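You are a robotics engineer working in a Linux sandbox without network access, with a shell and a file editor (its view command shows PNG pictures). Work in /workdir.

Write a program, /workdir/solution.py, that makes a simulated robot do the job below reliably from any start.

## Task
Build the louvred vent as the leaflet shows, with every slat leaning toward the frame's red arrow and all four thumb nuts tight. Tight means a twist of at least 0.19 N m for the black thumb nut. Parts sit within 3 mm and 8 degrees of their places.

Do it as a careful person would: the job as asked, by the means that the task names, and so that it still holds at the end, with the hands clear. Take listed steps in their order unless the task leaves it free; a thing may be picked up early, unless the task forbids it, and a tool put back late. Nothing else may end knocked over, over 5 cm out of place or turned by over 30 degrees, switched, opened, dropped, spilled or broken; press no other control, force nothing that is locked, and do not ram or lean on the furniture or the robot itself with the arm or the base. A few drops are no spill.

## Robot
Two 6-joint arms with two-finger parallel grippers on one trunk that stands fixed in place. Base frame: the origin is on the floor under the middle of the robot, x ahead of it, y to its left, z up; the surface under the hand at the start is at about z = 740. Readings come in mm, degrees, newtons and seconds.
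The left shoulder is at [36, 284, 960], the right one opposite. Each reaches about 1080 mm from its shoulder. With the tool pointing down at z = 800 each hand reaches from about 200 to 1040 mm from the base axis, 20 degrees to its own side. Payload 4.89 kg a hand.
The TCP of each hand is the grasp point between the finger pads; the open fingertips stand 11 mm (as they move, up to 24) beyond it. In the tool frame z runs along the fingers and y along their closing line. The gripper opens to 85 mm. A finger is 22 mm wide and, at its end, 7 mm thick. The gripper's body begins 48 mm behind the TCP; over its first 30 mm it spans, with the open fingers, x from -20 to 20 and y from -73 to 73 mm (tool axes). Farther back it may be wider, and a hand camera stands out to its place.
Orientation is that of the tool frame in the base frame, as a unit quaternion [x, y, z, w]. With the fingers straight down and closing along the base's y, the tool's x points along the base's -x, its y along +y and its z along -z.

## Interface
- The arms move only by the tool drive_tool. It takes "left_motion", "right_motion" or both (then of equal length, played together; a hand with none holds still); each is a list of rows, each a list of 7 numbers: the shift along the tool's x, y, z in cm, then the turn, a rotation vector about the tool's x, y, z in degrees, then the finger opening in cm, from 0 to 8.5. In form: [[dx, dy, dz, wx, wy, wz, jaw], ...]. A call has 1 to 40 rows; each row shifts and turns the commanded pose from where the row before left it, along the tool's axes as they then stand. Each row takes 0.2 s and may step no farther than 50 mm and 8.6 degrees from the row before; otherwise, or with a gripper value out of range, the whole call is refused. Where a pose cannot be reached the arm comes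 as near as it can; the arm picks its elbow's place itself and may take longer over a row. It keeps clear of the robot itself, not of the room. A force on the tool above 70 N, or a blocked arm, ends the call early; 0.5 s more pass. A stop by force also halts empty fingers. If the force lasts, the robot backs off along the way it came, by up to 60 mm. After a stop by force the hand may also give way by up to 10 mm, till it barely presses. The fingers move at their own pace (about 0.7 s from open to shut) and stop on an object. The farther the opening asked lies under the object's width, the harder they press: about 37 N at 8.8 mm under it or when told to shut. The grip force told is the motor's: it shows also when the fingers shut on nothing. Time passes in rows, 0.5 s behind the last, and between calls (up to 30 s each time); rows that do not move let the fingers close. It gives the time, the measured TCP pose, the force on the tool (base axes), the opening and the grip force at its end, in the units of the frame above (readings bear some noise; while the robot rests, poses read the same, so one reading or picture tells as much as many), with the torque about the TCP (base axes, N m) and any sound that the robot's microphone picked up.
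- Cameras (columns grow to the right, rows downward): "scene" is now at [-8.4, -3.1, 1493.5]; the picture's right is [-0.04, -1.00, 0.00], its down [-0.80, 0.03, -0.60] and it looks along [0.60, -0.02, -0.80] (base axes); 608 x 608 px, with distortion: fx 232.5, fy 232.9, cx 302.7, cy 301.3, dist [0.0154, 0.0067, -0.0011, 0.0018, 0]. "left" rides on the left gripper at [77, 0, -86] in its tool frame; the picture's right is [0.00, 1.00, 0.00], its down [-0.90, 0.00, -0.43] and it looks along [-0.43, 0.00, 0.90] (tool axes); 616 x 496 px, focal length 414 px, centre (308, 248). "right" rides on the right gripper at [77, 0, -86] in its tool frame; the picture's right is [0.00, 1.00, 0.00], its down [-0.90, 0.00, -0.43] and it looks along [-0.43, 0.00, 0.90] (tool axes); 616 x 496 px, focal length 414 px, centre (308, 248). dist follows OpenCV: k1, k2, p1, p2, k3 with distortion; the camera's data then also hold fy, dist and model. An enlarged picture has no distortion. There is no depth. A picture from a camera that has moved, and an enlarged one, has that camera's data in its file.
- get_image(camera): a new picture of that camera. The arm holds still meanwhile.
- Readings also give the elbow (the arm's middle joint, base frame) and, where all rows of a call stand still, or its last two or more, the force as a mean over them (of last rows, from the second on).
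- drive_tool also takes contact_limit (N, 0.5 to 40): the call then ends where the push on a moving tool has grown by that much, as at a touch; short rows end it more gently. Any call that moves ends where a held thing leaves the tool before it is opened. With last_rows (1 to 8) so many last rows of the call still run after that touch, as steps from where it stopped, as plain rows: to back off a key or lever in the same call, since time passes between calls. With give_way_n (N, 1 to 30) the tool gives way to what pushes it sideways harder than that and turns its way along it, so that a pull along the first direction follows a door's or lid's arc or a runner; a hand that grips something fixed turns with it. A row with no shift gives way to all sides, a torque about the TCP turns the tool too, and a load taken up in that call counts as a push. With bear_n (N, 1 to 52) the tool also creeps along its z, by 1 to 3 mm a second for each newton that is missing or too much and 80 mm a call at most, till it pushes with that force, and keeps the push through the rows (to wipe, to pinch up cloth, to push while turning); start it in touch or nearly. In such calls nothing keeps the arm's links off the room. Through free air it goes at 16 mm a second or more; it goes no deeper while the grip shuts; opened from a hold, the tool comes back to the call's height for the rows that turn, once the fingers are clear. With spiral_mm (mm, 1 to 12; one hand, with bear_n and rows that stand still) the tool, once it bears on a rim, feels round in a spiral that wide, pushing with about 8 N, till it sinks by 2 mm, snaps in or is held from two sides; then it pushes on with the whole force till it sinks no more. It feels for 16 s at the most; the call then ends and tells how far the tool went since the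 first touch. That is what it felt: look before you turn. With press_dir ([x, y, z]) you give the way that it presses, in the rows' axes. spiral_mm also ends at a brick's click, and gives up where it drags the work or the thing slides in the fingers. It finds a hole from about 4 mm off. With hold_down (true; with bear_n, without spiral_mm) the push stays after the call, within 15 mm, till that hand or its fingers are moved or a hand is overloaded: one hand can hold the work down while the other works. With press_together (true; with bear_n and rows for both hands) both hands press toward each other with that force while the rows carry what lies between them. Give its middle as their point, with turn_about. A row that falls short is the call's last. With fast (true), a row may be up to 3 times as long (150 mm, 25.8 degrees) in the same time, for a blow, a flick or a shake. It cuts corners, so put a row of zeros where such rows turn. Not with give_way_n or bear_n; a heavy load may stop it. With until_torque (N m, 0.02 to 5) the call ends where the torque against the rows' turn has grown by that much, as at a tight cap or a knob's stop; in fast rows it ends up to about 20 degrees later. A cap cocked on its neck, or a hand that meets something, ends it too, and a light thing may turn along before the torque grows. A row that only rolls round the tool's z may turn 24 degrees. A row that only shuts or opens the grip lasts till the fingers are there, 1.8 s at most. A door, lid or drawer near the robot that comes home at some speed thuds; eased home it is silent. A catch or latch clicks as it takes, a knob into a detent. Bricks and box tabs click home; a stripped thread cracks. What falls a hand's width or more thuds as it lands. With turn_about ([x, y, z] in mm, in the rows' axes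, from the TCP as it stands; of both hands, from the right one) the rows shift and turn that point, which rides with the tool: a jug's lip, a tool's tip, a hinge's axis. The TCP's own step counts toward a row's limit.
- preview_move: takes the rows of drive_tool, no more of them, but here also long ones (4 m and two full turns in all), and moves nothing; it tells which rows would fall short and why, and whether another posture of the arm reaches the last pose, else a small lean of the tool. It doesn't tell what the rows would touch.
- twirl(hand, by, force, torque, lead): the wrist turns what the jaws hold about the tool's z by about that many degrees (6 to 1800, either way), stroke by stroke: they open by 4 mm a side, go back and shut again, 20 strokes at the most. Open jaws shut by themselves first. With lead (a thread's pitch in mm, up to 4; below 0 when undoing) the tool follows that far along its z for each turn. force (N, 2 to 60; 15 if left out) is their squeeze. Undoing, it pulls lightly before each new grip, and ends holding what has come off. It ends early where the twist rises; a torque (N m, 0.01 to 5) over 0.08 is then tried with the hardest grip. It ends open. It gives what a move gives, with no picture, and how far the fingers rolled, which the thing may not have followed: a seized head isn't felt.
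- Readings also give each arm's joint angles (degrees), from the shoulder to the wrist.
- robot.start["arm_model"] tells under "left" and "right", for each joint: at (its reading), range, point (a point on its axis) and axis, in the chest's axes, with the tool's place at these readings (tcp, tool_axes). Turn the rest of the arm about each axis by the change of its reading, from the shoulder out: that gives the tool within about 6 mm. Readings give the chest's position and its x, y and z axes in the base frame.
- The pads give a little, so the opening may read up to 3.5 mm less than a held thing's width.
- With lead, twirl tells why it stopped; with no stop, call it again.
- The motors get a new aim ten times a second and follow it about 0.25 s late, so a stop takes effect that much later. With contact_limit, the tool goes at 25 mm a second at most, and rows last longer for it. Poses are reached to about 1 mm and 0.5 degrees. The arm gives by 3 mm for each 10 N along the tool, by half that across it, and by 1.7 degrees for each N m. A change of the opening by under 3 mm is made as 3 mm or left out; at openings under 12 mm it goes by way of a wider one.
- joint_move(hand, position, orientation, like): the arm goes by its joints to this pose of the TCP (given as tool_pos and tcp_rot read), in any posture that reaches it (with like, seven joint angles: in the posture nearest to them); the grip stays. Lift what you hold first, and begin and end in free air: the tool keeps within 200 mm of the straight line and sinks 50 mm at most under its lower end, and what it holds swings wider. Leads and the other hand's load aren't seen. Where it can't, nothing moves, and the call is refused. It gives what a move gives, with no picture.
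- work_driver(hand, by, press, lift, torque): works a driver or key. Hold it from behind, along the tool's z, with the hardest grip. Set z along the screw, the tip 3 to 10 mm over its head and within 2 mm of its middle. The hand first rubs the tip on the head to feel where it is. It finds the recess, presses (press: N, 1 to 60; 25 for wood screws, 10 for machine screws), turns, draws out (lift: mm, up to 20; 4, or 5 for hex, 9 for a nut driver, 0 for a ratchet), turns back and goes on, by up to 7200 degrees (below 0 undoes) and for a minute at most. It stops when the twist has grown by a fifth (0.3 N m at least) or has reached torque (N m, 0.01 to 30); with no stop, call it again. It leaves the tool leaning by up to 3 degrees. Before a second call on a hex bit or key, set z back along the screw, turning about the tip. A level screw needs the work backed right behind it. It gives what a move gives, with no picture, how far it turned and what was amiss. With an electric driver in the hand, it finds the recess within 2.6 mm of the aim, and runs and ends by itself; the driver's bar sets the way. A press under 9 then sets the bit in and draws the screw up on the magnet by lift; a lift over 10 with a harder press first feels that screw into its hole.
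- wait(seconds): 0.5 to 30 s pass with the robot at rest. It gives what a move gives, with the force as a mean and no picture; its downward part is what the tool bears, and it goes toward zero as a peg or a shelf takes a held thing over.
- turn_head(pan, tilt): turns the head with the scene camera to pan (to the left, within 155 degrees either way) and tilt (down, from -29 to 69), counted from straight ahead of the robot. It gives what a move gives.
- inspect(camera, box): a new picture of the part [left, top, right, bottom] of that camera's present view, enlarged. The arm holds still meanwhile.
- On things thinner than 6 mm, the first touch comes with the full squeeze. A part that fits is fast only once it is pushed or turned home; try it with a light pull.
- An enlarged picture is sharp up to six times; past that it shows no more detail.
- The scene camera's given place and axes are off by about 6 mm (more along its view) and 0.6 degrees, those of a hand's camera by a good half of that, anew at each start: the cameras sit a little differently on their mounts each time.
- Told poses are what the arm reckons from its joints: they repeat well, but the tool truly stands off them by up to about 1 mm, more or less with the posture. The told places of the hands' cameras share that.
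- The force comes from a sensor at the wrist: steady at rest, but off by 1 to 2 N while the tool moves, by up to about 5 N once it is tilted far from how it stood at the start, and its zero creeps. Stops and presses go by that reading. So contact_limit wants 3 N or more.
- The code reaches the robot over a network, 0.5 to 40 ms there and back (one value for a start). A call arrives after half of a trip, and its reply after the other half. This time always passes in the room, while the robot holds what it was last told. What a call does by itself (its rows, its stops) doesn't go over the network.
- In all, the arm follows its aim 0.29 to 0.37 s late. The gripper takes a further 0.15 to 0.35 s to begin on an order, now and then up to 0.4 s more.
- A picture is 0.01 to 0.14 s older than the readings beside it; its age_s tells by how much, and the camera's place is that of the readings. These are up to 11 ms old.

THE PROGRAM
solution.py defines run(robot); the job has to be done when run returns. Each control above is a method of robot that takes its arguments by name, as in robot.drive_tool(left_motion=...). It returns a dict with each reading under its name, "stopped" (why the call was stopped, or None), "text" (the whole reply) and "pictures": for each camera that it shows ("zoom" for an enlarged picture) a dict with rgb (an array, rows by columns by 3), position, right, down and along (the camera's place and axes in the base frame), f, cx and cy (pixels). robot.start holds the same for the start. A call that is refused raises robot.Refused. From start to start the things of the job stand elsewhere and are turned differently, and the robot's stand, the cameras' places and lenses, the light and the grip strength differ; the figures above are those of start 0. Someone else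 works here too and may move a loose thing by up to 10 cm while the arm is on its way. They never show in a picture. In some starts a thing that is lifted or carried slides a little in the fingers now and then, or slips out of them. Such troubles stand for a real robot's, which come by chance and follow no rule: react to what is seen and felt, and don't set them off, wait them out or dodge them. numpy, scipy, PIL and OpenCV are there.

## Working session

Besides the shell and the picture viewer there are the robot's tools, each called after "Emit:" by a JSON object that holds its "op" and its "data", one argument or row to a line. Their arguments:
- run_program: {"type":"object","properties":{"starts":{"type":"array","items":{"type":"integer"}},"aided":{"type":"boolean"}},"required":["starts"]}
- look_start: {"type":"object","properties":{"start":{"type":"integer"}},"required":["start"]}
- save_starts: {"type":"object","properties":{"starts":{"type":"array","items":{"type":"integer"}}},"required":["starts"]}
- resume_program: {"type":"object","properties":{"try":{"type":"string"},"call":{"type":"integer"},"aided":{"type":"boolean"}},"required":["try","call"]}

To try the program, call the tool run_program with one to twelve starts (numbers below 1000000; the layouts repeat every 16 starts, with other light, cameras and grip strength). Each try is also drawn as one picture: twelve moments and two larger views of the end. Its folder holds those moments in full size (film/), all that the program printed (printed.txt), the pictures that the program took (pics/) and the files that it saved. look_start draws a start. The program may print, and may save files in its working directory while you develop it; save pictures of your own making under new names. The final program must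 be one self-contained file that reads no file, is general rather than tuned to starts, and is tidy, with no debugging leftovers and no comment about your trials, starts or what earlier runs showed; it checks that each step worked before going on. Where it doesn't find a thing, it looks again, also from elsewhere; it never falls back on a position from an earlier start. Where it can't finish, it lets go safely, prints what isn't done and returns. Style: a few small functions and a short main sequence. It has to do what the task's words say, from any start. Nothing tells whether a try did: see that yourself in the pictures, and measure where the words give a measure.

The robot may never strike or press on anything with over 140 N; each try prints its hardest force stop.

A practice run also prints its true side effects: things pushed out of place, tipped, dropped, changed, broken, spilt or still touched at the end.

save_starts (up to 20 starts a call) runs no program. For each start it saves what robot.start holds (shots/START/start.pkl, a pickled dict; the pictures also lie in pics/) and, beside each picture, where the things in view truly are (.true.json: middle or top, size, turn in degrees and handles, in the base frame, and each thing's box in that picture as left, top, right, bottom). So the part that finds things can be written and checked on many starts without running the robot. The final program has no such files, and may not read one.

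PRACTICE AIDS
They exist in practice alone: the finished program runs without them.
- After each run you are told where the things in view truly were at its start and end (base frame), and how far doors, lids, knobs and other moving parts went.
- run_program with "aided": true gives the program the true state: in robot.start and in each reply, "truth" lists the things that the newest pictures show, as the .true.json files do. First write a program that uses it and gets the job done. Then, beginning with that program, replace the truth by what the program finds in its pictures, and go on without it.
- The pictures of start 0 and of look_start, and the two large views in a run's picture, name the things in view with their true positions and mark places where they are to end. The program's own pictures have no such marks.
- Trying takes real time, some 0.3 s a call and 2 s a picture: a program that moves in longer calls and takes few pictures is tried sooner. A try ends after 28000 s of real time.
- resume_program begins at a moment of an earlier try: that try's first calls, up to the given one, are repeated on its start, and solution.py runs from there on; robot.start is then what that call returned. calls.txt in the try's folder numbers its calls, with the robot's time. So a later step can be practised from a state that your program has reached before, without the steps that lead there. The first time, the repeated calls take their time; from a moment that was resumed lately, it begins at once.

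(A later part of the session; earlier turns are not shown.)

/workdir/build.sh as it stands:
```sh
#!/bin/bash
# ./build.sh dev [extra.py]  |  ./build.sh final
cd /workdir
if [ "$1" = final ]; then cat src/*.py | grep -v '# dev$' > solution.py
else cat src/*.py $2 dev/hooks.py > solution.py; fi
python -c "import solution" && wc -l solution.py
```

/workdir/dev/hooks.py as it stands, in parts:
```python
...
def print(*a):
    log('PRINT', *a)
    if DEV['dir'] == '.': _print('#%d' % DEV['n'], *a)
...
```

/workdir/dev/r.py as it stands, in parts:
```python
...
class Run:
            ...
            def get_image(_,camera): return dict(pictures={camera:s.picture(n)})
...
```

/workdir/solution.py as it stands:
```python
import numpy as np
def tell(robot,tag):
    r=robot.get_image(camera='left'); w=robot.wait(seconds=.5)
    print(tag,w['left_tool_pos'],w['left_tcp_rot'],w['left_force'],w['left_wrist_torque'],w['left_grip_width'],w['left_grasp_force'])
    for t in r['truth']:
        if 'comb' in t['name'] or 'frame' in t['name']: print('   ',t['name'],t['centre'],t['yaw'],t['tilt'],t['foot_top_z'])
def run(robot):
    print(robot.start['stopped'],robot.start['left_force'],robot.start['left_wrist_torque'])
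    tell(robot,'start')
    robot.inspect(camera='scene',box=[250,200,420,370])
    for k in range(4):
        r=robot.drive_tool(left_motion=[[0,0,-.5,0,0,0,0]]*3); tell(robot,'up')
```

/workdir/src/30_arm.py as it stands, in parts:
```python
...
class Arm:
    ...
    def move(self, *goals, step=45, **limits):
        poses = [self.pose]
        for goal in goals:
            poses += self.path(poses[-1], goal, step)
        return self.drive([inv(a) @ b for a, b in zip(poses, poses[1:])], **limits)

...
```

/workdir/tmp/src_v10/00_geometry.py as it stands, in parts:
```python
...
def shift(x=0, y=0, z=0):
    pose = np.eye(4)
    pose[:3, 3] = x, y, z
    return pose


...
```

View /workdir/tmp/m1.png

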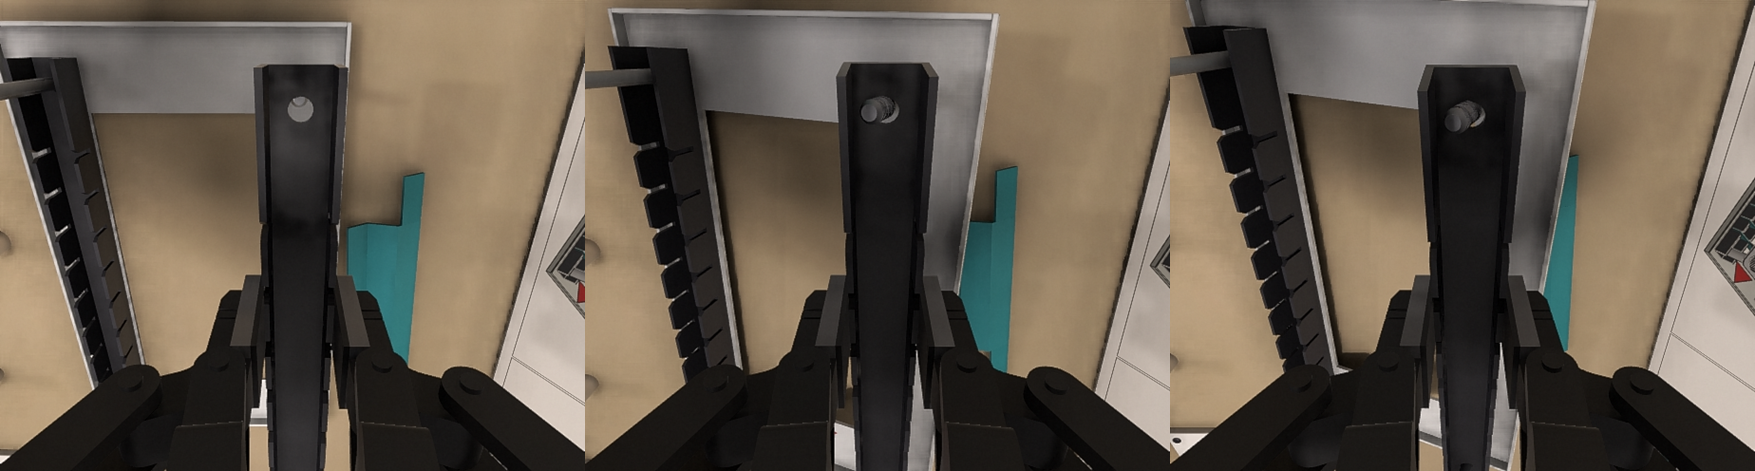

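```bash
cd /workdir && for f in runs/*/log.txt; do awk -v f=$f '/=====/{k=$5} /lowered, short/{n[k]++; s=$7} / spiral /{print f,k,s,"->",$5}' $f; done | sed 's/runs.//; s/.log.txt//' | tr '\n' ';'; echo; cat runs/*/log.txt | grep -c '===== comb'; ./build.sh final >/dev/null; cat >> solution.py <<'E'
def tell(robot,arm,tag):
    r=robot.get_image(camera='left'); t=min((t for t in r['truth'] if 'comb' in t['name']),key=lambda t:norm(t['centre']-arm.pose[:3,3])); f=[t for t in r['truth'] if 'frame' in t['name']][0]
    print(tag,arm.pose[:3,3].round(1),t['centre'],t['tilt'],t['foot_top_z'],'frame',f['centre'],f['yaw'],f['tilt'])
def wiggle(arm,depth):
    rounds=[(1,1),(-1,1),(-1,-1),(1,-1)]
    spots=[(0,0)]+[(np.cos(a),np.sin(a)) for a in np.radians(np.arange(22)*90)]+[(0,0)]
    poses=[shift(x,y,-depth*k/23)@arm.pose for k,(x,y) in enumerate(spots)]
    return arm.move(*poses[1:],contact_limit=8)
def run(robot):
    arm=Arm(robot,'left'); arm.jaw=0; tell(robot,arm,'start'); top=arm.pose
    for k,(x,y) in enumerate([(0,0),(0,3),(0,-3),(3,0),(-3,0),(2,2),(-2,-2),(2,-2),(-2,2),(0,3),(0,-3),(3,0),(-3,0)]):
        arm.move(shift(x,y,-3)@arm.pose,step=2)
        stop=wiggle(arm,11) if k<9 else None
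        stop2=stop or arm.move(shift(z=-16)@arm.pose,step=4,contact_limit=5.5)
        tell(robot,arm,f'{k} {x},{y} {bool(stop)} {bool(stop2)}')
        arm.move(shift(z=top[2,3]-arm.pose[2,3])@arm.pose,step=4)
E
```

```text
018_start1 sleeve 39.21 -> spiral;018_start1 sleeve 53.45 -> spiral;021_start48 sleeve 45.13 -> -1.07;021_start50 sleeve 43.05 -> 0.45;021_start51 comb 47.02 -> -0.88;021_start51 comb 47.21 -> 20.91;021_start55 sleeve 46.26 -> 0.26;021_start55 sleeve 46.04 -> 0.24;021_start56 sleeve 46.39 -> 0.39;021_start56 sleeve 47.20 -> 1.00;021_start60 comb 22.59 -> -0.01;021_start60 sleeve 45.43 -> -0.57;021_start61 sleeve 46.37 -> 0.37;021_start61 sleeve 45.26 -> -0.94;021_start62 sleeve 38.01 -> -1.39;021_start62 sleeve 32.56 -> -1.94;021_start63 sleeve 32.42 -> -0.08;022_start200 comb 49.17 -> -0.33;022_start200 sleeve 33.36 -> -0.94;022_start200 sleeve 46.43 -> 0.33;022_start200 sleeve 45.34 -> -0.06;022_start200 sleeve 46.88 -> 0.48;022_start205 sleeve 46.05 -> 0.35;022_start205 sleeve 48.22 -> -0.38;022_start207 comb 27.98 -> 27.08;022_start207 comb 39.75 -> -1.65;023_start307 comb 18.03 -> -0.37;023_start503 comb 47.02 -> -0.98;023_start505 comb 37.51 -> -0.59;028_start404 comb 27.18 -> -0.82;028_start500 sleeve 39.09 -> -0.01;028_start500 sleeve 46.03 -> 0.23;028_start503 sleeve 42.99 -> -0.71;028_start503 sleeve 45.89 -> -0.21;028_start505 comb 46.84 -> -0.96;028_start505 sleeve 37.96 -> 11.96;028_start505 sleeve 42.35 -> 22.25;028_start505 sleeve 46.84 -> 35.94;028_start505 sleeve 35.34 -> 35.94;028_start505 sleeve 36.33 -> 35.43;028_start505 sleeve 36.94 -> 37.24;031_start1008 sleeve 46.62 -> 0.92;031_start1010 comb 52.15 -> 0.35;031_start1010 comb 22.89 -> -0.31;031_start1010 sleeve 46.80 -> 0.90;031_start1010 sleeve 47.62 -> 1.42;031_start1012 comb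 30.00 -> -0.60;031_start1012 sleeve 45.48 -> -0.52;031_start1013 sleeve 29.74 -> -0.86;031_start1014 comb 49.02 -> -0.48;031_start1014 sleeve 35.27 -> -0.73;031_start1014 sleeve 33.07 -> -0.63;031_start1015 comb 38.21 -> -0.69;031_start1015 comb 47.42 -> -0.58;031_start1015 sleeve 31.74 -> -0.26;031_start1015 sleeve 44.65 -> -0.95;031_start1016 comb 46.95 -> -0.95;031_start1016 comb 46.85 -> -0.85;031_start1016 sleeve 45.63 -> -0.17;031_start1016 sleeve 45.74 -> 0.04;031_start1017 comb 36.85 -> 29.25;031_start1017 sleeve 46.12 -> 0.22;031_start1018 sleeve 46.16 -> -0.14;031_start1019 sleeve 46.16 -> -0.04;031_start1020 comb 29.61 -> -1.09;031_start1023 comb 46.01 -> 27.01;032_start202 comb 18.41 -> -1.79;032_start202 sleeve 36.90 -> -0.40;032_start202 sleeve 51.16 -> -0.04;032_start202 sleeve 46.33 -> 0.53;032_start204 comb 29.03 -> 27.43;032_start204 comb 21.92 -> -2.88;032_start206 comb 27.25 -> -1.35;032_start206 comb 29.58 -> 27.58;032_start206 sleeve 45.44 -> -0.26;032_start208 comb 44.32 -> -1.08;032_start208 sleeve 45.12 -> -0.78;032_start208 sleeve 45.74 -> -0.06;032_start208 sleeve 36.49 -> -0.61;032_start500 comb 30.29 -> -0.51;032_start503 sleeve 46.05 -> 0.05;032_start503 sleeve 46.07 -> 0.07;032_start503 sleeve 46.24 -> 0.34;035_start204 sleeve 45.47 -> -0.63;
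252
```

Emit:
{"op": "resume_program", "data": {
  "try": "043_start2039",
  "call": 83,
  "aided": true
}}

```text
start 2039: the program crashed; ended at 139 s after 0 calls; force stops 0; side effects: vent comb is still touched; picture: runs/045_start2039/film.png
truly, at the start (base frame, mm): vent frame middle [637.0, -129.0, 771.0], turned -88.0 degrees; slotted comb middle [485.0, 153.0, 750.0], turned -108.0 degrees; slotted comb middle [561.0, 195.0, 750.0], turned -92.0 degrees; louvre slat middle [659.0, 383.0, 744.0], turned 70.0 degrees; louvre slat middle [733.0, 83.0, 769.0], turned -90.0 degrees; louvre slat middle [675.0, 217.0, 769.0], turned 90.0 degrees; louvre slat middle [675.0, 173.0, 769.0], turned -90.0 degrees; louvre slat middle [675.0, 143.0, 769.0], turned -90.0 degrees; louvre slat middle [747.0, -140.0, 744.0], turned -175.0 degrees; louvre slat middle [455.0, -84.0, 744.0], turned -14.0 degrees; louvre slat middle [675.0, 53.0, 769.0], turned -90.0 degrees; spacer sleeve middle [487.0, -219.0, 763.0], turned 66.0 degrees; spacer sleeve middle [521.0, -115.0, 763.0], turned 63.0 degrees; spacer sleeve middle [424.0, -325.0, 763.0], turned 86.0 degrees; spacer sleeve middle [510.0, -76.0, 763.0], turned -137.0 degrees; finger guard middle [747.0, -534.0, 751.0], turned -14.0 degrees
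truly, at the end (base frame, mm): vent frame middle [637.0, -129.0, 771.0], turned -88.0 degrees; slotted comb middle [696.0, -127.0, 807.0], turned 91.0 degrees; slotted comb middle [579.0, -131.0, 752.0], turned 91.0 degrees; louvre slat middle [659.0, 383.0, 744.0], turned 70.0 degrees; louvre slat middle [733.0, 83.0, 769.0], turned -90.0 degrees; louvre slat middle [675.0, 217.0, 769.0], turned 90.0 degrees; louvre slat middle [675.0, 173.0, 769.0], turned -90.0 degrees; louvre slat middle [675.0, 143.0, 769.0], turned -90.0 degrees; louvre slat middle [747.0, -140.0, 744.0], turned -175.0 degrees; louvre slat middle [455.0, -84.0, 744.0], turned -14.0 degrees; louvre slat middle [675.0, 53.0, 769.0], turned -90.0 degrees; spacer sleeve middle [487.0, -219.0, 763.0], turned 66.0 degrees; spacer sleeve middle [521.0, -115.0, 763.0], turned 63.0 degrees; spacer sleeve middle [424.0, -325.0, 763.0], turned 86.0 degrees; spacer sleeve middle [510.0, -76.0, 763.0], turned -137.0 degrees; finger guard middle [747.0, -534.0, 751.0], turned -14.0 degrees
Traceback (most recent call last):
  File "solution.py", line 1645, in run
    arm=Arm(robot,'left'); arm.jaw=0; tell(robot,arm,'start'); top=arm.pose
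  File "solution.py", line 694, in __init__
    self.mount, self.cast, self.jaw = MOUNT, cast_of(robot.start['pictures'][side]), 85
                                                     ~~~~~~~~~~~~~~~~~~~~~~~^^^^^^
KeyError: 'left'
```

```bash
cd /workdir && cp solution.py tmp/probe_solution.py && cp tmp/solution_v10.py solution.py && wc -l solution.py && diff tmp/probe_solution.py solution.py; ls
```

```text
1635 solution.py
1636,1651d1635
< def tell(robot,arm,tag):
<     r=robot.get_image(camera='left'); t=min((t for t in r['truth'] if 'comb' in t['name']),key=lambda t:norm(t['centre']-arm.pose[:3,3])); f=[t for t in r['truth'] if 'frame' in t['name']][0]
<     print(tag,arm.pose[:3,3].round(1),t['centre'],t['tilt'],t['foot_top_z'],'frame',f['centre'],f['yaw'],f['tilt'])
< def wiggle(arm,depth):
<     rounds=[(1,1),(-1,1),(-1,-1),(1,-1)]
<     spots=[(0,0)]+[(np.cos(a),np.sin(a)) for a in np.radians(np.arange(22)*90)]+[(0,0)]
<     poses=[shift(x,y,-depth*k/23)@arm.pose for k,(x,y) in enumerate(spots)]
<     return arm.move(*poses[1:],contact_limit=8)
< def run(robot):
<     arm=Arm(robot,'left'); arm.jaw=0; tell(robot,arm,'start'); top=arm.pose
<     for k,(x,y) in enumerate([(0,0),(0,3),(0,-3),(3,0),(-3,0),(2,2),(-2,-2),(2,-2),(-2,2),(0,3),(0,-3),(3,0),(-3,0)]):
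<         arm.move(shift(x,y,-3)@arm.pose,step=2)
<         stop=wiggle(arm,11) if k<9 else None
<         stop2=stop or arm.move(shift(z=-16)@arm.pose,step=4,contact_limit=5.5)
<         tell(robot,arm,f'{k} {x},{y} {bool(stop)} {bool(stop2)}')
<         arm.move(shift(z=top[2,3]-arm.pose[2,3])@arm.pose,step=4)
build.sh
data
dev
mont.py
pics
runs
shots
solution.py
src
start0
tmp
```

```bash
cd /workdir && cat src/60_skills.py
```

```text
# ---------------------------------------------------------------- handling

SPREAD = 40         # the opening at which the fingertips slide a part


def reach_down(arm, tool, jaw):
    """Brings the fingers round what they are to grip, feeling for anything in their way."""
    near = tool @ shift(z=-22)
    arm.grip(jaw)
    if not arm.move(near, step=5, contact_limit=8):
        arm.settle(near)
        arm.move(arm.pose @ shift(z=(inv(arm.pose) @ tool)[2, 3]), step=2.5, contact_limit=6)
    log('at grip', (inv(tool) @ arm.pose)[:3, 3], arm.force)  # dev
    if norm((tool - arm.pose)[:3, 3]) > 4:
        arm.move(tool @ shift(z=-75), step=10)
        raise Setback('the fingers met something on their way down')


def last_look(bench, arm, part, views):
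    """Checks from just above a part that it still lies there."""
    views, others = [*views, arm.view()], bench.besides(part)
    pose = fit(views, *part, (2, 2, 3, 2, 5 if part.shape is SLAT else 2, 2), others)[0]
    pose, match = fit(views[-1:], part.shape, pose, (.5, .5, .05, .05, .05, .2), others, reaches=(3, 2))
    log('last look', Thing(part.shape, pose), match)  # dev
    show('last', views[-1], [(part.shape, pose)])  # dev
    if match < .42:
        bench.missed.append(part)
        raise Setback(f'the {part.shape.name} is not where it was')
    part.pose = pose


def pick(bench, arm, part, grip, views):
    arm.jaw = max(50, grip.jaw)
    bench.tried.append(grip.tool)
    travel(bench, arm, grip.tool @ shift(z=-75))
    last_look(bench, arm, part, views)
    grip = min(grips(part), default=grip, key=lambda other: apart(other.tool, grip.tool)
               + norm(other.hold[:3, 2] - grip.hold[:3, 2]) + abs(other.jaw - grip.jaw))
    reach_down(arm, grip.tool, grip.jaw)
    if grip.by_ear:
        arm.grip(0, rows=10, bear_n=3, press_dir=arm.downward)
        arm.hold = inv(arm.pose) @ part.pose
    else:
        arm.hold = shift(*(inv(arm.pose) @ grip.tool)[:3, 3] * (1, 0, 1)) @ grip.hold
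        arm.grip(0)
    log('gripped', arm.width, arm.force)  # dev
    if not max(1, grip.width - 4) < arm.width < (14 if grip.by_ear else grip.width + 3):
        if arm.width < 1 and not grip.by_ear:
            bench.missed.append(part)
        let_go(arm)
        raise Setback(f'the fingers have no hold of the {part.shape.name}')
    arm.load = part
    if arm.move(shift(z=14) @ arm.pose, step=3, contact_limit=15):
        bench.missed.append(part)
        let_go(arm)
        raise Setback(f'what was taken for a {part.shape.name} does not lift')
    bench.tried.pop()
    if grip.by_ear and arm.width < 6:                           # the slat has stood up
        arm.hold = grip.hold
    log('lifted', arm.width, arm.force, arm.torque)  # dev


def check_hold(arm):
    """Measures whether the part has slid or swung in the fingers; gives the picture."""
    part, view, fits = arm.load, arm.view(), []
    tool = view.blockers[0][1]
    pivot = tool @ shift(z=finger_tip(arm.width) - 6)
    for drop, swing, across in *product((0, 4, -4), (0, -6, 6), [0]), (4, 6, 1), (4, -6, 1):
        start = pivot @ shift(z=drop) @ turn(y=swing) @ inv(pivot) @ tool @ arm.hold
        spread = .15 + 4 * across, .5, .03 + abs(drop), 1, .03 + abs(swing), .5
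        pose, match = fit([view], part.shape, start, spread, pivot=pivot, reaches=(16, 8, 4, 2, 2))
        fits.append((match - .02 * bool(drop) - .05 * bool(swing) - .03 * across, pose))
    log('hold', offset(pivot, tool @ arm.hold, best(fits)), '%.2f' % fits[0][0], max(fits, key=first)[0], true_offset(pivot, part.shape, best(fits)))  # dev
    show('hold', view, [(part.shape, best(fits))])  # dev
    if max(map(first, fits)) < (.5 if part.shape is SLEEVE else .33):
        raise Setback(f'the {part.shape.name} sits awry in the fingers')
    part.pose = best(fits)
    arm.hold = inv(tool) @ part.pose
    return view


def line_up(bench, arm, seat, height):
    """Brings the held part over its seat, checking on both the part and the frame from there."""
    for _ in range(4):
        view = check_hold(arm)
        if arm.load.shape is not GUARD:
            check_frame(bench, [view])
        goal = shift(z=height) @ bench.frame.pose @ seat @ inv(arm.hold)
        if norm((goal - arm.pose)[:2, 3]) < 4:
            return
        arm.move(goal)


def lower(arm, start, end, press):
    """Lowers a held part from a pose, slowest at first and near the end height; tells whether something bears it."""
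    stop = arm.move(start, step=4, contact_limit=6)
    if not stop:
        arm.settle(start)
    for height, step in (start[2, 3] - 10, 1.2), (end + 5, 4), (end - 16, 1):
        if not stop and height < arm.pose[2, 3] - 2:
            stop = arm.move(shift(z=height - arm.pose[2, 3]) @ arm.pose, step=step, contact_limit=3.5 + step / 2)
    if stop:
        arm.grip(0, rows=5, bear_n=press, press_dir=arm.downward)
    log('lowered, short by', arm.pose[2, 3] - end, arm.force, arm.torque)  # dev
    return bool(stop)


def insert(bench, arm, seat):
    """Puts the held part onto its studs or into its slots."""
    shape, use = arm.load.shape, HANDLING[arm.load.shape]
    travel(bench, arm, shift(z=use.entry + 22) @ bench.frame.pose @ seat @ inv(arm.hold))
    for nudge in (0, 0), (0, 0), (1.5, 0), (-1.5, 0), (0, 1.5), (0, -1.5):
        line_up(bench, arm, seat, use.entry + 22)
        over, place = arm.pose, bench.frame.pose @ shift(*nudge) @ seat
        end = tool_for(shape, place, arm.hold)[2, 3]
        lower(arm, shift(z=use.entry + 5) @ place @ inv(arm.hold), end, use.press)
        if 8 < arm.pose[2, 3] - end < use.entry - 5:            # on its stud, but caught on the stud's shoulder
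            arm.grip(0, rows=5, bear_n=use.press, spiral_mm=1.5, press_dir=arm.downward)
            log('spiral', arm.pose[2, 3] - end, arm.force)  # dev
        short = arm.pose[2, 3] - end
        if short < -7:
            raise Setback(f'nothing bears the {shape.name} at its place')
        if short < min(8, use.entry - 2):
            return
        arm.move(shift(z=over[2, 3] - arm.pose[2, 3]) @ arm.pose, step=5)
    raise Setback(f'the {shape.name} does not go in')


def let_go(arm, play=10):
    arm.grip(float(np.clip(arm.width + play, 12, 85)))
    arm.load = None
    arm.move(arm.pose @ shift(z=-30), step=8)


def sits_well(bench, views, part, seat):
    place = bench.frame.pose @ seat
    spread = (2, 2, 3, 3, 5, 2) if part.shape is SLAT else (1, 1, 3, .5, .5, .5)
    part.pose, match = fit(views, part.shape, place, spread, bench.besides(part))
    error = inv(place) @ part.pose
    log('seat', error[:3, 3], turn_of(error), match, Thing(*part))  # dev
    return match > .4 and norm(error[:3, 3] * (1, 1, .6)) < 2.5 and norm(turn_of(error)) < 6.5


def check_seat(bench, arm, part, seat):
    """Counts a part as built in only if it shows in its place."""
    part.pose, part.seat = bench.frame.pose @ seat, seat
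    views = close_views(bench, arm, part)
    check_frame(bench, views)
    show('seat', views, [part, bench.frame])  # dev
    if not sits_well(bench, views, part, seat):
        part.seat = None
        raise Setback(f'the {part.shape.name} does not sit in its place')


def fell_into_place(bench, views, part):
    """Counts a loose part as built in if it already sits in a seat that is due."""
    due = [seat for shape, seat in empty_seats(bench) if shape is part.shape]
    for seat in due[:1] if part.shape is SLAT else due:
        for like in likenesses(part.shape, seat):
            if apart(bench.frame.pose @ like, part.pose) < 10 and sits_well(bench, views, part, like):
                part.seat = like
                return True
    return False


def review(bench):
    """Checks that all parts built in so far are still in their places."""
    arm = bench.nearer_arm(bench.frame.pose[:3, 3])
    views = close_views(bench, arm, bench.frame, turn_of(bench.frame.pose)[2] + 90)
    check_frame(bench, views)
    show('review', views, bench.built(*COUNTS))  # dev
    for part in bench.built(SLAT, SLEEVE):
        if not sits_well(bench, views, part, part.seat):
            check_seat(bench, arm, part, part.seat)


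def set_down(bench, arm):
    """Puts the held part on the bare table: so that it is easy to take again or, failing that, as it is held."""
    part, shape = arm.load, arm.load.shape
    for attitudes in None, [DOWN @ arm.hold]:
        goal = best_goal(arm, shape, arm.hold, free_spots(bench, shape, attitudes), bench.obstacles())[1]
        if goal is not None:
            break
    else:
        raise Setback(f'there is no room to set the {shape.name} down')
    tool = tool_for(shape, goal, arm.hold)
    log('set down', Thing(shape, goal), tool[:3, 2])  # dev
    travel(bench, arm, shift(z=40) @ tool)
    if not lower(arm, shift(z=15) @ tool, tool[2, 3], 2):
        bench.missed.append(Thing(shape, goal))
        raise Setback(f'nothing bears the {shape.name} where it was to be set down')
    play = 18 if shape is SLAT else HANDLING[shape].play
    arm.move(raised(arm.pose, round(arm.width + play), TABLE + 1), step=3)
    let_go(arm, play)
    part.pose, part.inspected = goal, False


def release_here(bench, arm):
    """Lowers the held part onto whatever is under it."""
    if lower(arm, arm.pose, arm.pose[2, 3] + TABLE - lowest(arm, arm.pose), 2):
        let_go(arm)


def hemmed_in(bench, part, way):
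    """Whether a long part lies with no room for the fingers, or with little after a failed try."""
    shape, pose = part
    if shape not in (SLAT, COMB) or apply(pose, shape.corners)[:, 2].max() > TABLE + 25:
        return False
    failed = any(norm((tool - pose)[:2, 3]) < shape.radius for tool in bench.tried)
    return not way or clearance(way[1], way[2].tool, way[2].jaw, bench.obstacles(part)) < (3 if failed else -1)


def way_out(bench, arm, part, tool):
    """A short free slide along the table that makes room to grip a part, or None."""
    shape, pose = part
    points, easy, found = bench.obstacles(part), sorted(grips(part), key=lambda grip: grip.cost)[:4], []
    points = points[norm(points - pose[:3, 3], axis=1) < 450]
    least, nearest = min(2, gap(shape.solids, apply(inv(pose), points)) - 1), min(bench.front + 70, pose[0, 3] - 3)
    for heading in range(0, 360, 15):
        for length in range(10, 121, 10):
            pull = shift(*length * (level(pose) @ turn(z=heading))[:3, 0])
            end = pull @ pose
            if (gap(shape.solids, apply(inv(end), points)) < least or end[0, 3] < nearest
                    or trouble(arm, pull @ tool, SPREAD, points) > 5):
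                break
            room = max(clearance(arm, pull @ grip.tool, grip.jaw, points) for grip in easy)
            found += [(min(room, 18) - length / 5, pull)] * int(room > 3)
            if room > 18:
                break
    return best(found) if found else None


def slide_clear(bench, part):
    """Slides a hemmed-in part along the table under the fingertips; tells whether there was a way to."""
    shape, pose = part
    top = (*pose[:2, 3], apply(pose, shape.corners)[:, 2].max())
    for arm, side in product(sorted(bench.arms, key=lambda arm: norm((arm.pose - pose)[:3, 3])), SIDES):
        tool = pinch(top, side * level(pose)[:3, 1], SPREAD, 0)
        if (pull := way_out(bench, arm, part, tool)) is not None:
            log('slide', pull[:3, 3], tool[:3, 3])  # dev
            arm.jaw = SPREAD
            travel(bench, arm, shift(z=60) @ tool)
            reach_down(arm, shift(z=2) @ tool, SPREAD)
            arm.grip(SPREAD, rows=5, bear_n=8)
            log('pressed', arm.pose[:3, 3], arm.force)  # dev
            arm.move(pull @ arm.pose, step=3, bear_n=8)
            log('slid', arm.pose[:3, 3], arm.force)  # dev
            let_go(arm, 0)
            part.pose = pull @ pose
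            return True
    return False


def choose(bench, shape, goals):
    """The loose part to take next, the arm to look at it with and the yaw to look from.

    One that lies on the frame comes first, since it is in the way.
    """
    parts = [part for part in bench.loose(shape) if (shape.period or part.inspected)
             and (abs(inv(bench.frame.pose) @ part.pose)[:2, 3] < (150, 110)).all()] or bench.loose(shape)
    if way := plan(bench, parts, goals, bench.arms):
        part, arm, grip = way
        return part, arm, arm.side_yaw(grip.tool)
    part = min(parts, key=lambda part: part.inspected)
    return part, bench.nearer_arm(part.pose[:3, 3]), None


def build_in(bench, shape, seat):
    """Takes a loose part to its seat or, if no hand can, to a better spot on the table."""
    if not bench.loose(shape):
        scan(bench, shape)
    seats = [(0, pose) for pose in likenesses(shape, bench.frame.pose @ seat)]
    goals = seats + free_spots(bench, shape)
    part, arm, yaw = choose(bench, shape, goals)
    views = inspect_part(bench, arm, part, yaw)
    if fell_into_place(bench, views, part):
        return
    way = plan(bench, [part], goals, sorted(bench.arms, key=lambda other: other is not arm))
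    if hemmed_in(bench, part, way) and slide_clear(bench, part):
        raise Setback(f'room had to be made round a {shape.name}')
    if not way:
        raise Setback(f'no hand can get at a {shape.name}')
    _, arm, grip = way
    pick(bench, arm, part, grip, views)
    _, goal = best_goal(arm, shape, arm.hold, seats, bench.obstacles())
    if goal is None or arm.width > HANDLING[shape].width + 3:
        set_down(bench, arm)
        raise Setback(f'a {shape.name} had to be set down on its way')
    seat = inv(bench.frame.pose) @ goal
    insert(bench, arm, seat)
    let_go(arm, HANDLING[shape].play)
    check_seat(bench, arm, part, seat)


def upright_grip(bench, shape, pose, ignored):
    """The arm and the tool pose to take hold of a part from straight above, or None."""
    points, use = bench.obstacles(ignored), HANDLING[shape]
    tools = [pinch(apply(like, use.point), level(like)[:3, 0], use.width, use.depth)
             for like in likenesses(shape, pose)]
    cost, way = min([(trouble(arm, tool, use.width + 11, points) + norm((tool - arm.pose)[:3, 3]) / 300
                      + abs(arm.posture(tool)[1]) / 200, (arm, tool)) for arm, tool in product(bench.arms, tools)],
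                    key=first)
    return way if cost < np.inf else None


def draw_nearer(bench, nut):
    """Slides the vent by the guard's handle, no farther than it takes to bring a nut within reach."""
    guard, points = bench.built(GUARD)[0], bench.obstacles(bench.frame, *bench.built(*COUNTS))
    way = upright_grip(bench, *guard, guard)
    for length, heading in product(range(10, 150, 5), np.radians([180, 160, 200, 140, 220])):
        enough, pull = (shift(far * np.cos(heading), far * np.sin(heading)) for far in (length - 7, length))
        room = gap([TRAY], apply(inv(pull @ bench.frame.pose), points))
        if way and room > 4 and upright_grip(bench, NUT, enough @ nut.pose, nut):
            arm, tool = way
            log('pull', pull[:2, 3], room)  # dev
            travel(bench, arm, shift(z=60) @ tool)
            reach_down(arm, tool, 32)
            arm.grip(0)
            start = arm.pose
            arm.move(pull @ start, step=2, contact_limit=25)
            log('pulled', arm.force, arm.torque)  # dev
            bench.move_frame(shift(*(arm.pose - start)[:2, 3]) @ bench.frame.pose)
            let_go(arm)
            check_frame(bench, close_views(bench, arm, guard))
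            return
    raise Setback('a nut is out of reach and the vent cannot be drawn nearer')


def resists(arm, twist):
    """Turns the nut between the fingers on; tells whether it took the twist almost without turning."""
    reply = arm.read(arm.robot.twirl(hand=arm.side, by=1800, force=15, torque=twist, lead=1))
    log('twirl', arm.pose[:3, 3], reply['fingers rolled'], reply['stopped'], arm.width)  # dev
    return 'rose to the torque' in (reply['stopped'] or '') and reply['fingers rolled'] < 15


def tighten(bench, nut):
    """Runs a nut down its stud till the wrist feels the full twist."""
    if not upright_grip(bench, *nut, nut):
        draw_nearer(bench, nut)
    if not (way := upright_grip(bench, *nut, nut)):
        raise Setback('a nut is out of reach')
    arm, tool = way
    views = close_views(bench, arm, nut, lean_and_yaw(tool)[1])
    pose, match = fit(views, *nut, (3, 3, 3, .05, .05, .05), bench.besides(nut), reaches=(12, 6, 3, 2))
    log('nut', Thing(NUT, pose), match)  # dev
    if match < .35:
        nut.seat = None
        raise Setback('a nut is not where it was')
    tool = shift(*(pose - nut.pose)[:2, 3]) @ tool
    arm.jaw = 50
    travel(bench, arm, shift(z=40) @ tool)
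    reach_down(arm, tool, 36)
    tight = any(resists(arm, twist) for twist in [TWIST] * 5 + [.8 * TWIST] * 2)
    let_go(arm, 4)
    check_seat(bench, arm, nut, shift(*nut.seat[:2, 3], 60))
    if not tight:
        raise Setback('a nut does not get tight')
    nut.tight = True


# ---------------------------------------------------------------- the job

TWIST = .3
STEPS = ([(COMB, shift(0, 58 * side, 12) @ turn(z=90)) for side in SIDES]
         + [(SLAT, shift(x + 6.15, 0, 28)) for x in SLOTS]
         + [(SLEEVE, shift(x, y, 27)) for x, y in STUDS]
         + [(GUARD, shift(z=50) @ turn(z=90))]
         + [(NUT, shift(x, y, 66)) for x, y in STUDS])


def empty_seats(bench):
    return [(shape, seat) for shape, seat in STEPS
            if not any(norm((part.seat - seat)[:2, 3]) < 5 for part in bench.built(shape))]


def recover(bench):
    """Empties the hands and finds out anew where everything is."""
    for arm in bench.arms:
        if part := arm.lost:
            spot, arm.lost = (arm.pose @ arm.hold)[:2, 3], None
            bench.things.remove(part)
            let_go(arm)
            look_for(bench, part.shape, [spot])
    if bench.scene_error is None:
        prepare(bench)
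    survey(bench)
    for arm in bench.arms:
        if arm.load:
            set_down(bench, arm)
            survey(bench)


def build(bench):
    recover(bench)
    while empty_seats(bench):
        shape, seat = empty_seats(bench)[0]
        log('=====', shape.name, seat[:3, 3])  # dev
        if shape in (SLEEVE, GUARD) and shape not in bench.reviewed:
            review(bench)
            bench.reviewed.append(shape)
        if not bench.loose(shape) or shape in (SLAT, SLEEVE, NUT) and not bench.built(shape):
            survey(bench)
        build_in(bench, shape, seat)
    for nut in bench.built(NUT):
        if not nut.tight:
            tighten(bench, nut)


def undone(bench):
    return ([f'{shape.name} to put in place' for shape, _ in empty_seats(bench)]
            + ['nut to tighten'] * (COUNTS[NUT] - sum(nut.tight for nut in bench.built(NUT))))


def leave(bench):
    """Puts down whatever the hands still hold and takes them clear of the work."""
    for arm in bench.arms:
        for action in set_down, release_here, park:
            if arm.load or action is park:
                with suppress(Exception):
                    action(bench, arm)


def run(robot):
    bench, stalls = Bench(robot), []
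    while undone(bench) and stalls.count(len(undone(bench))) < 10:
        try:
            build(bench)
        except Exception as setback:                            # also a refused call or a picture that makes no sense
            print('Looking again:', setback)
            stalls.append(len(undone(bench)))
    leave(bench)
    for what, count in Counter(undone(bench)).items():
        print(f'Not done: {count} x {what}.')
    if not undone(bench):
        print('The vent is built and its nuts are tight.')
```

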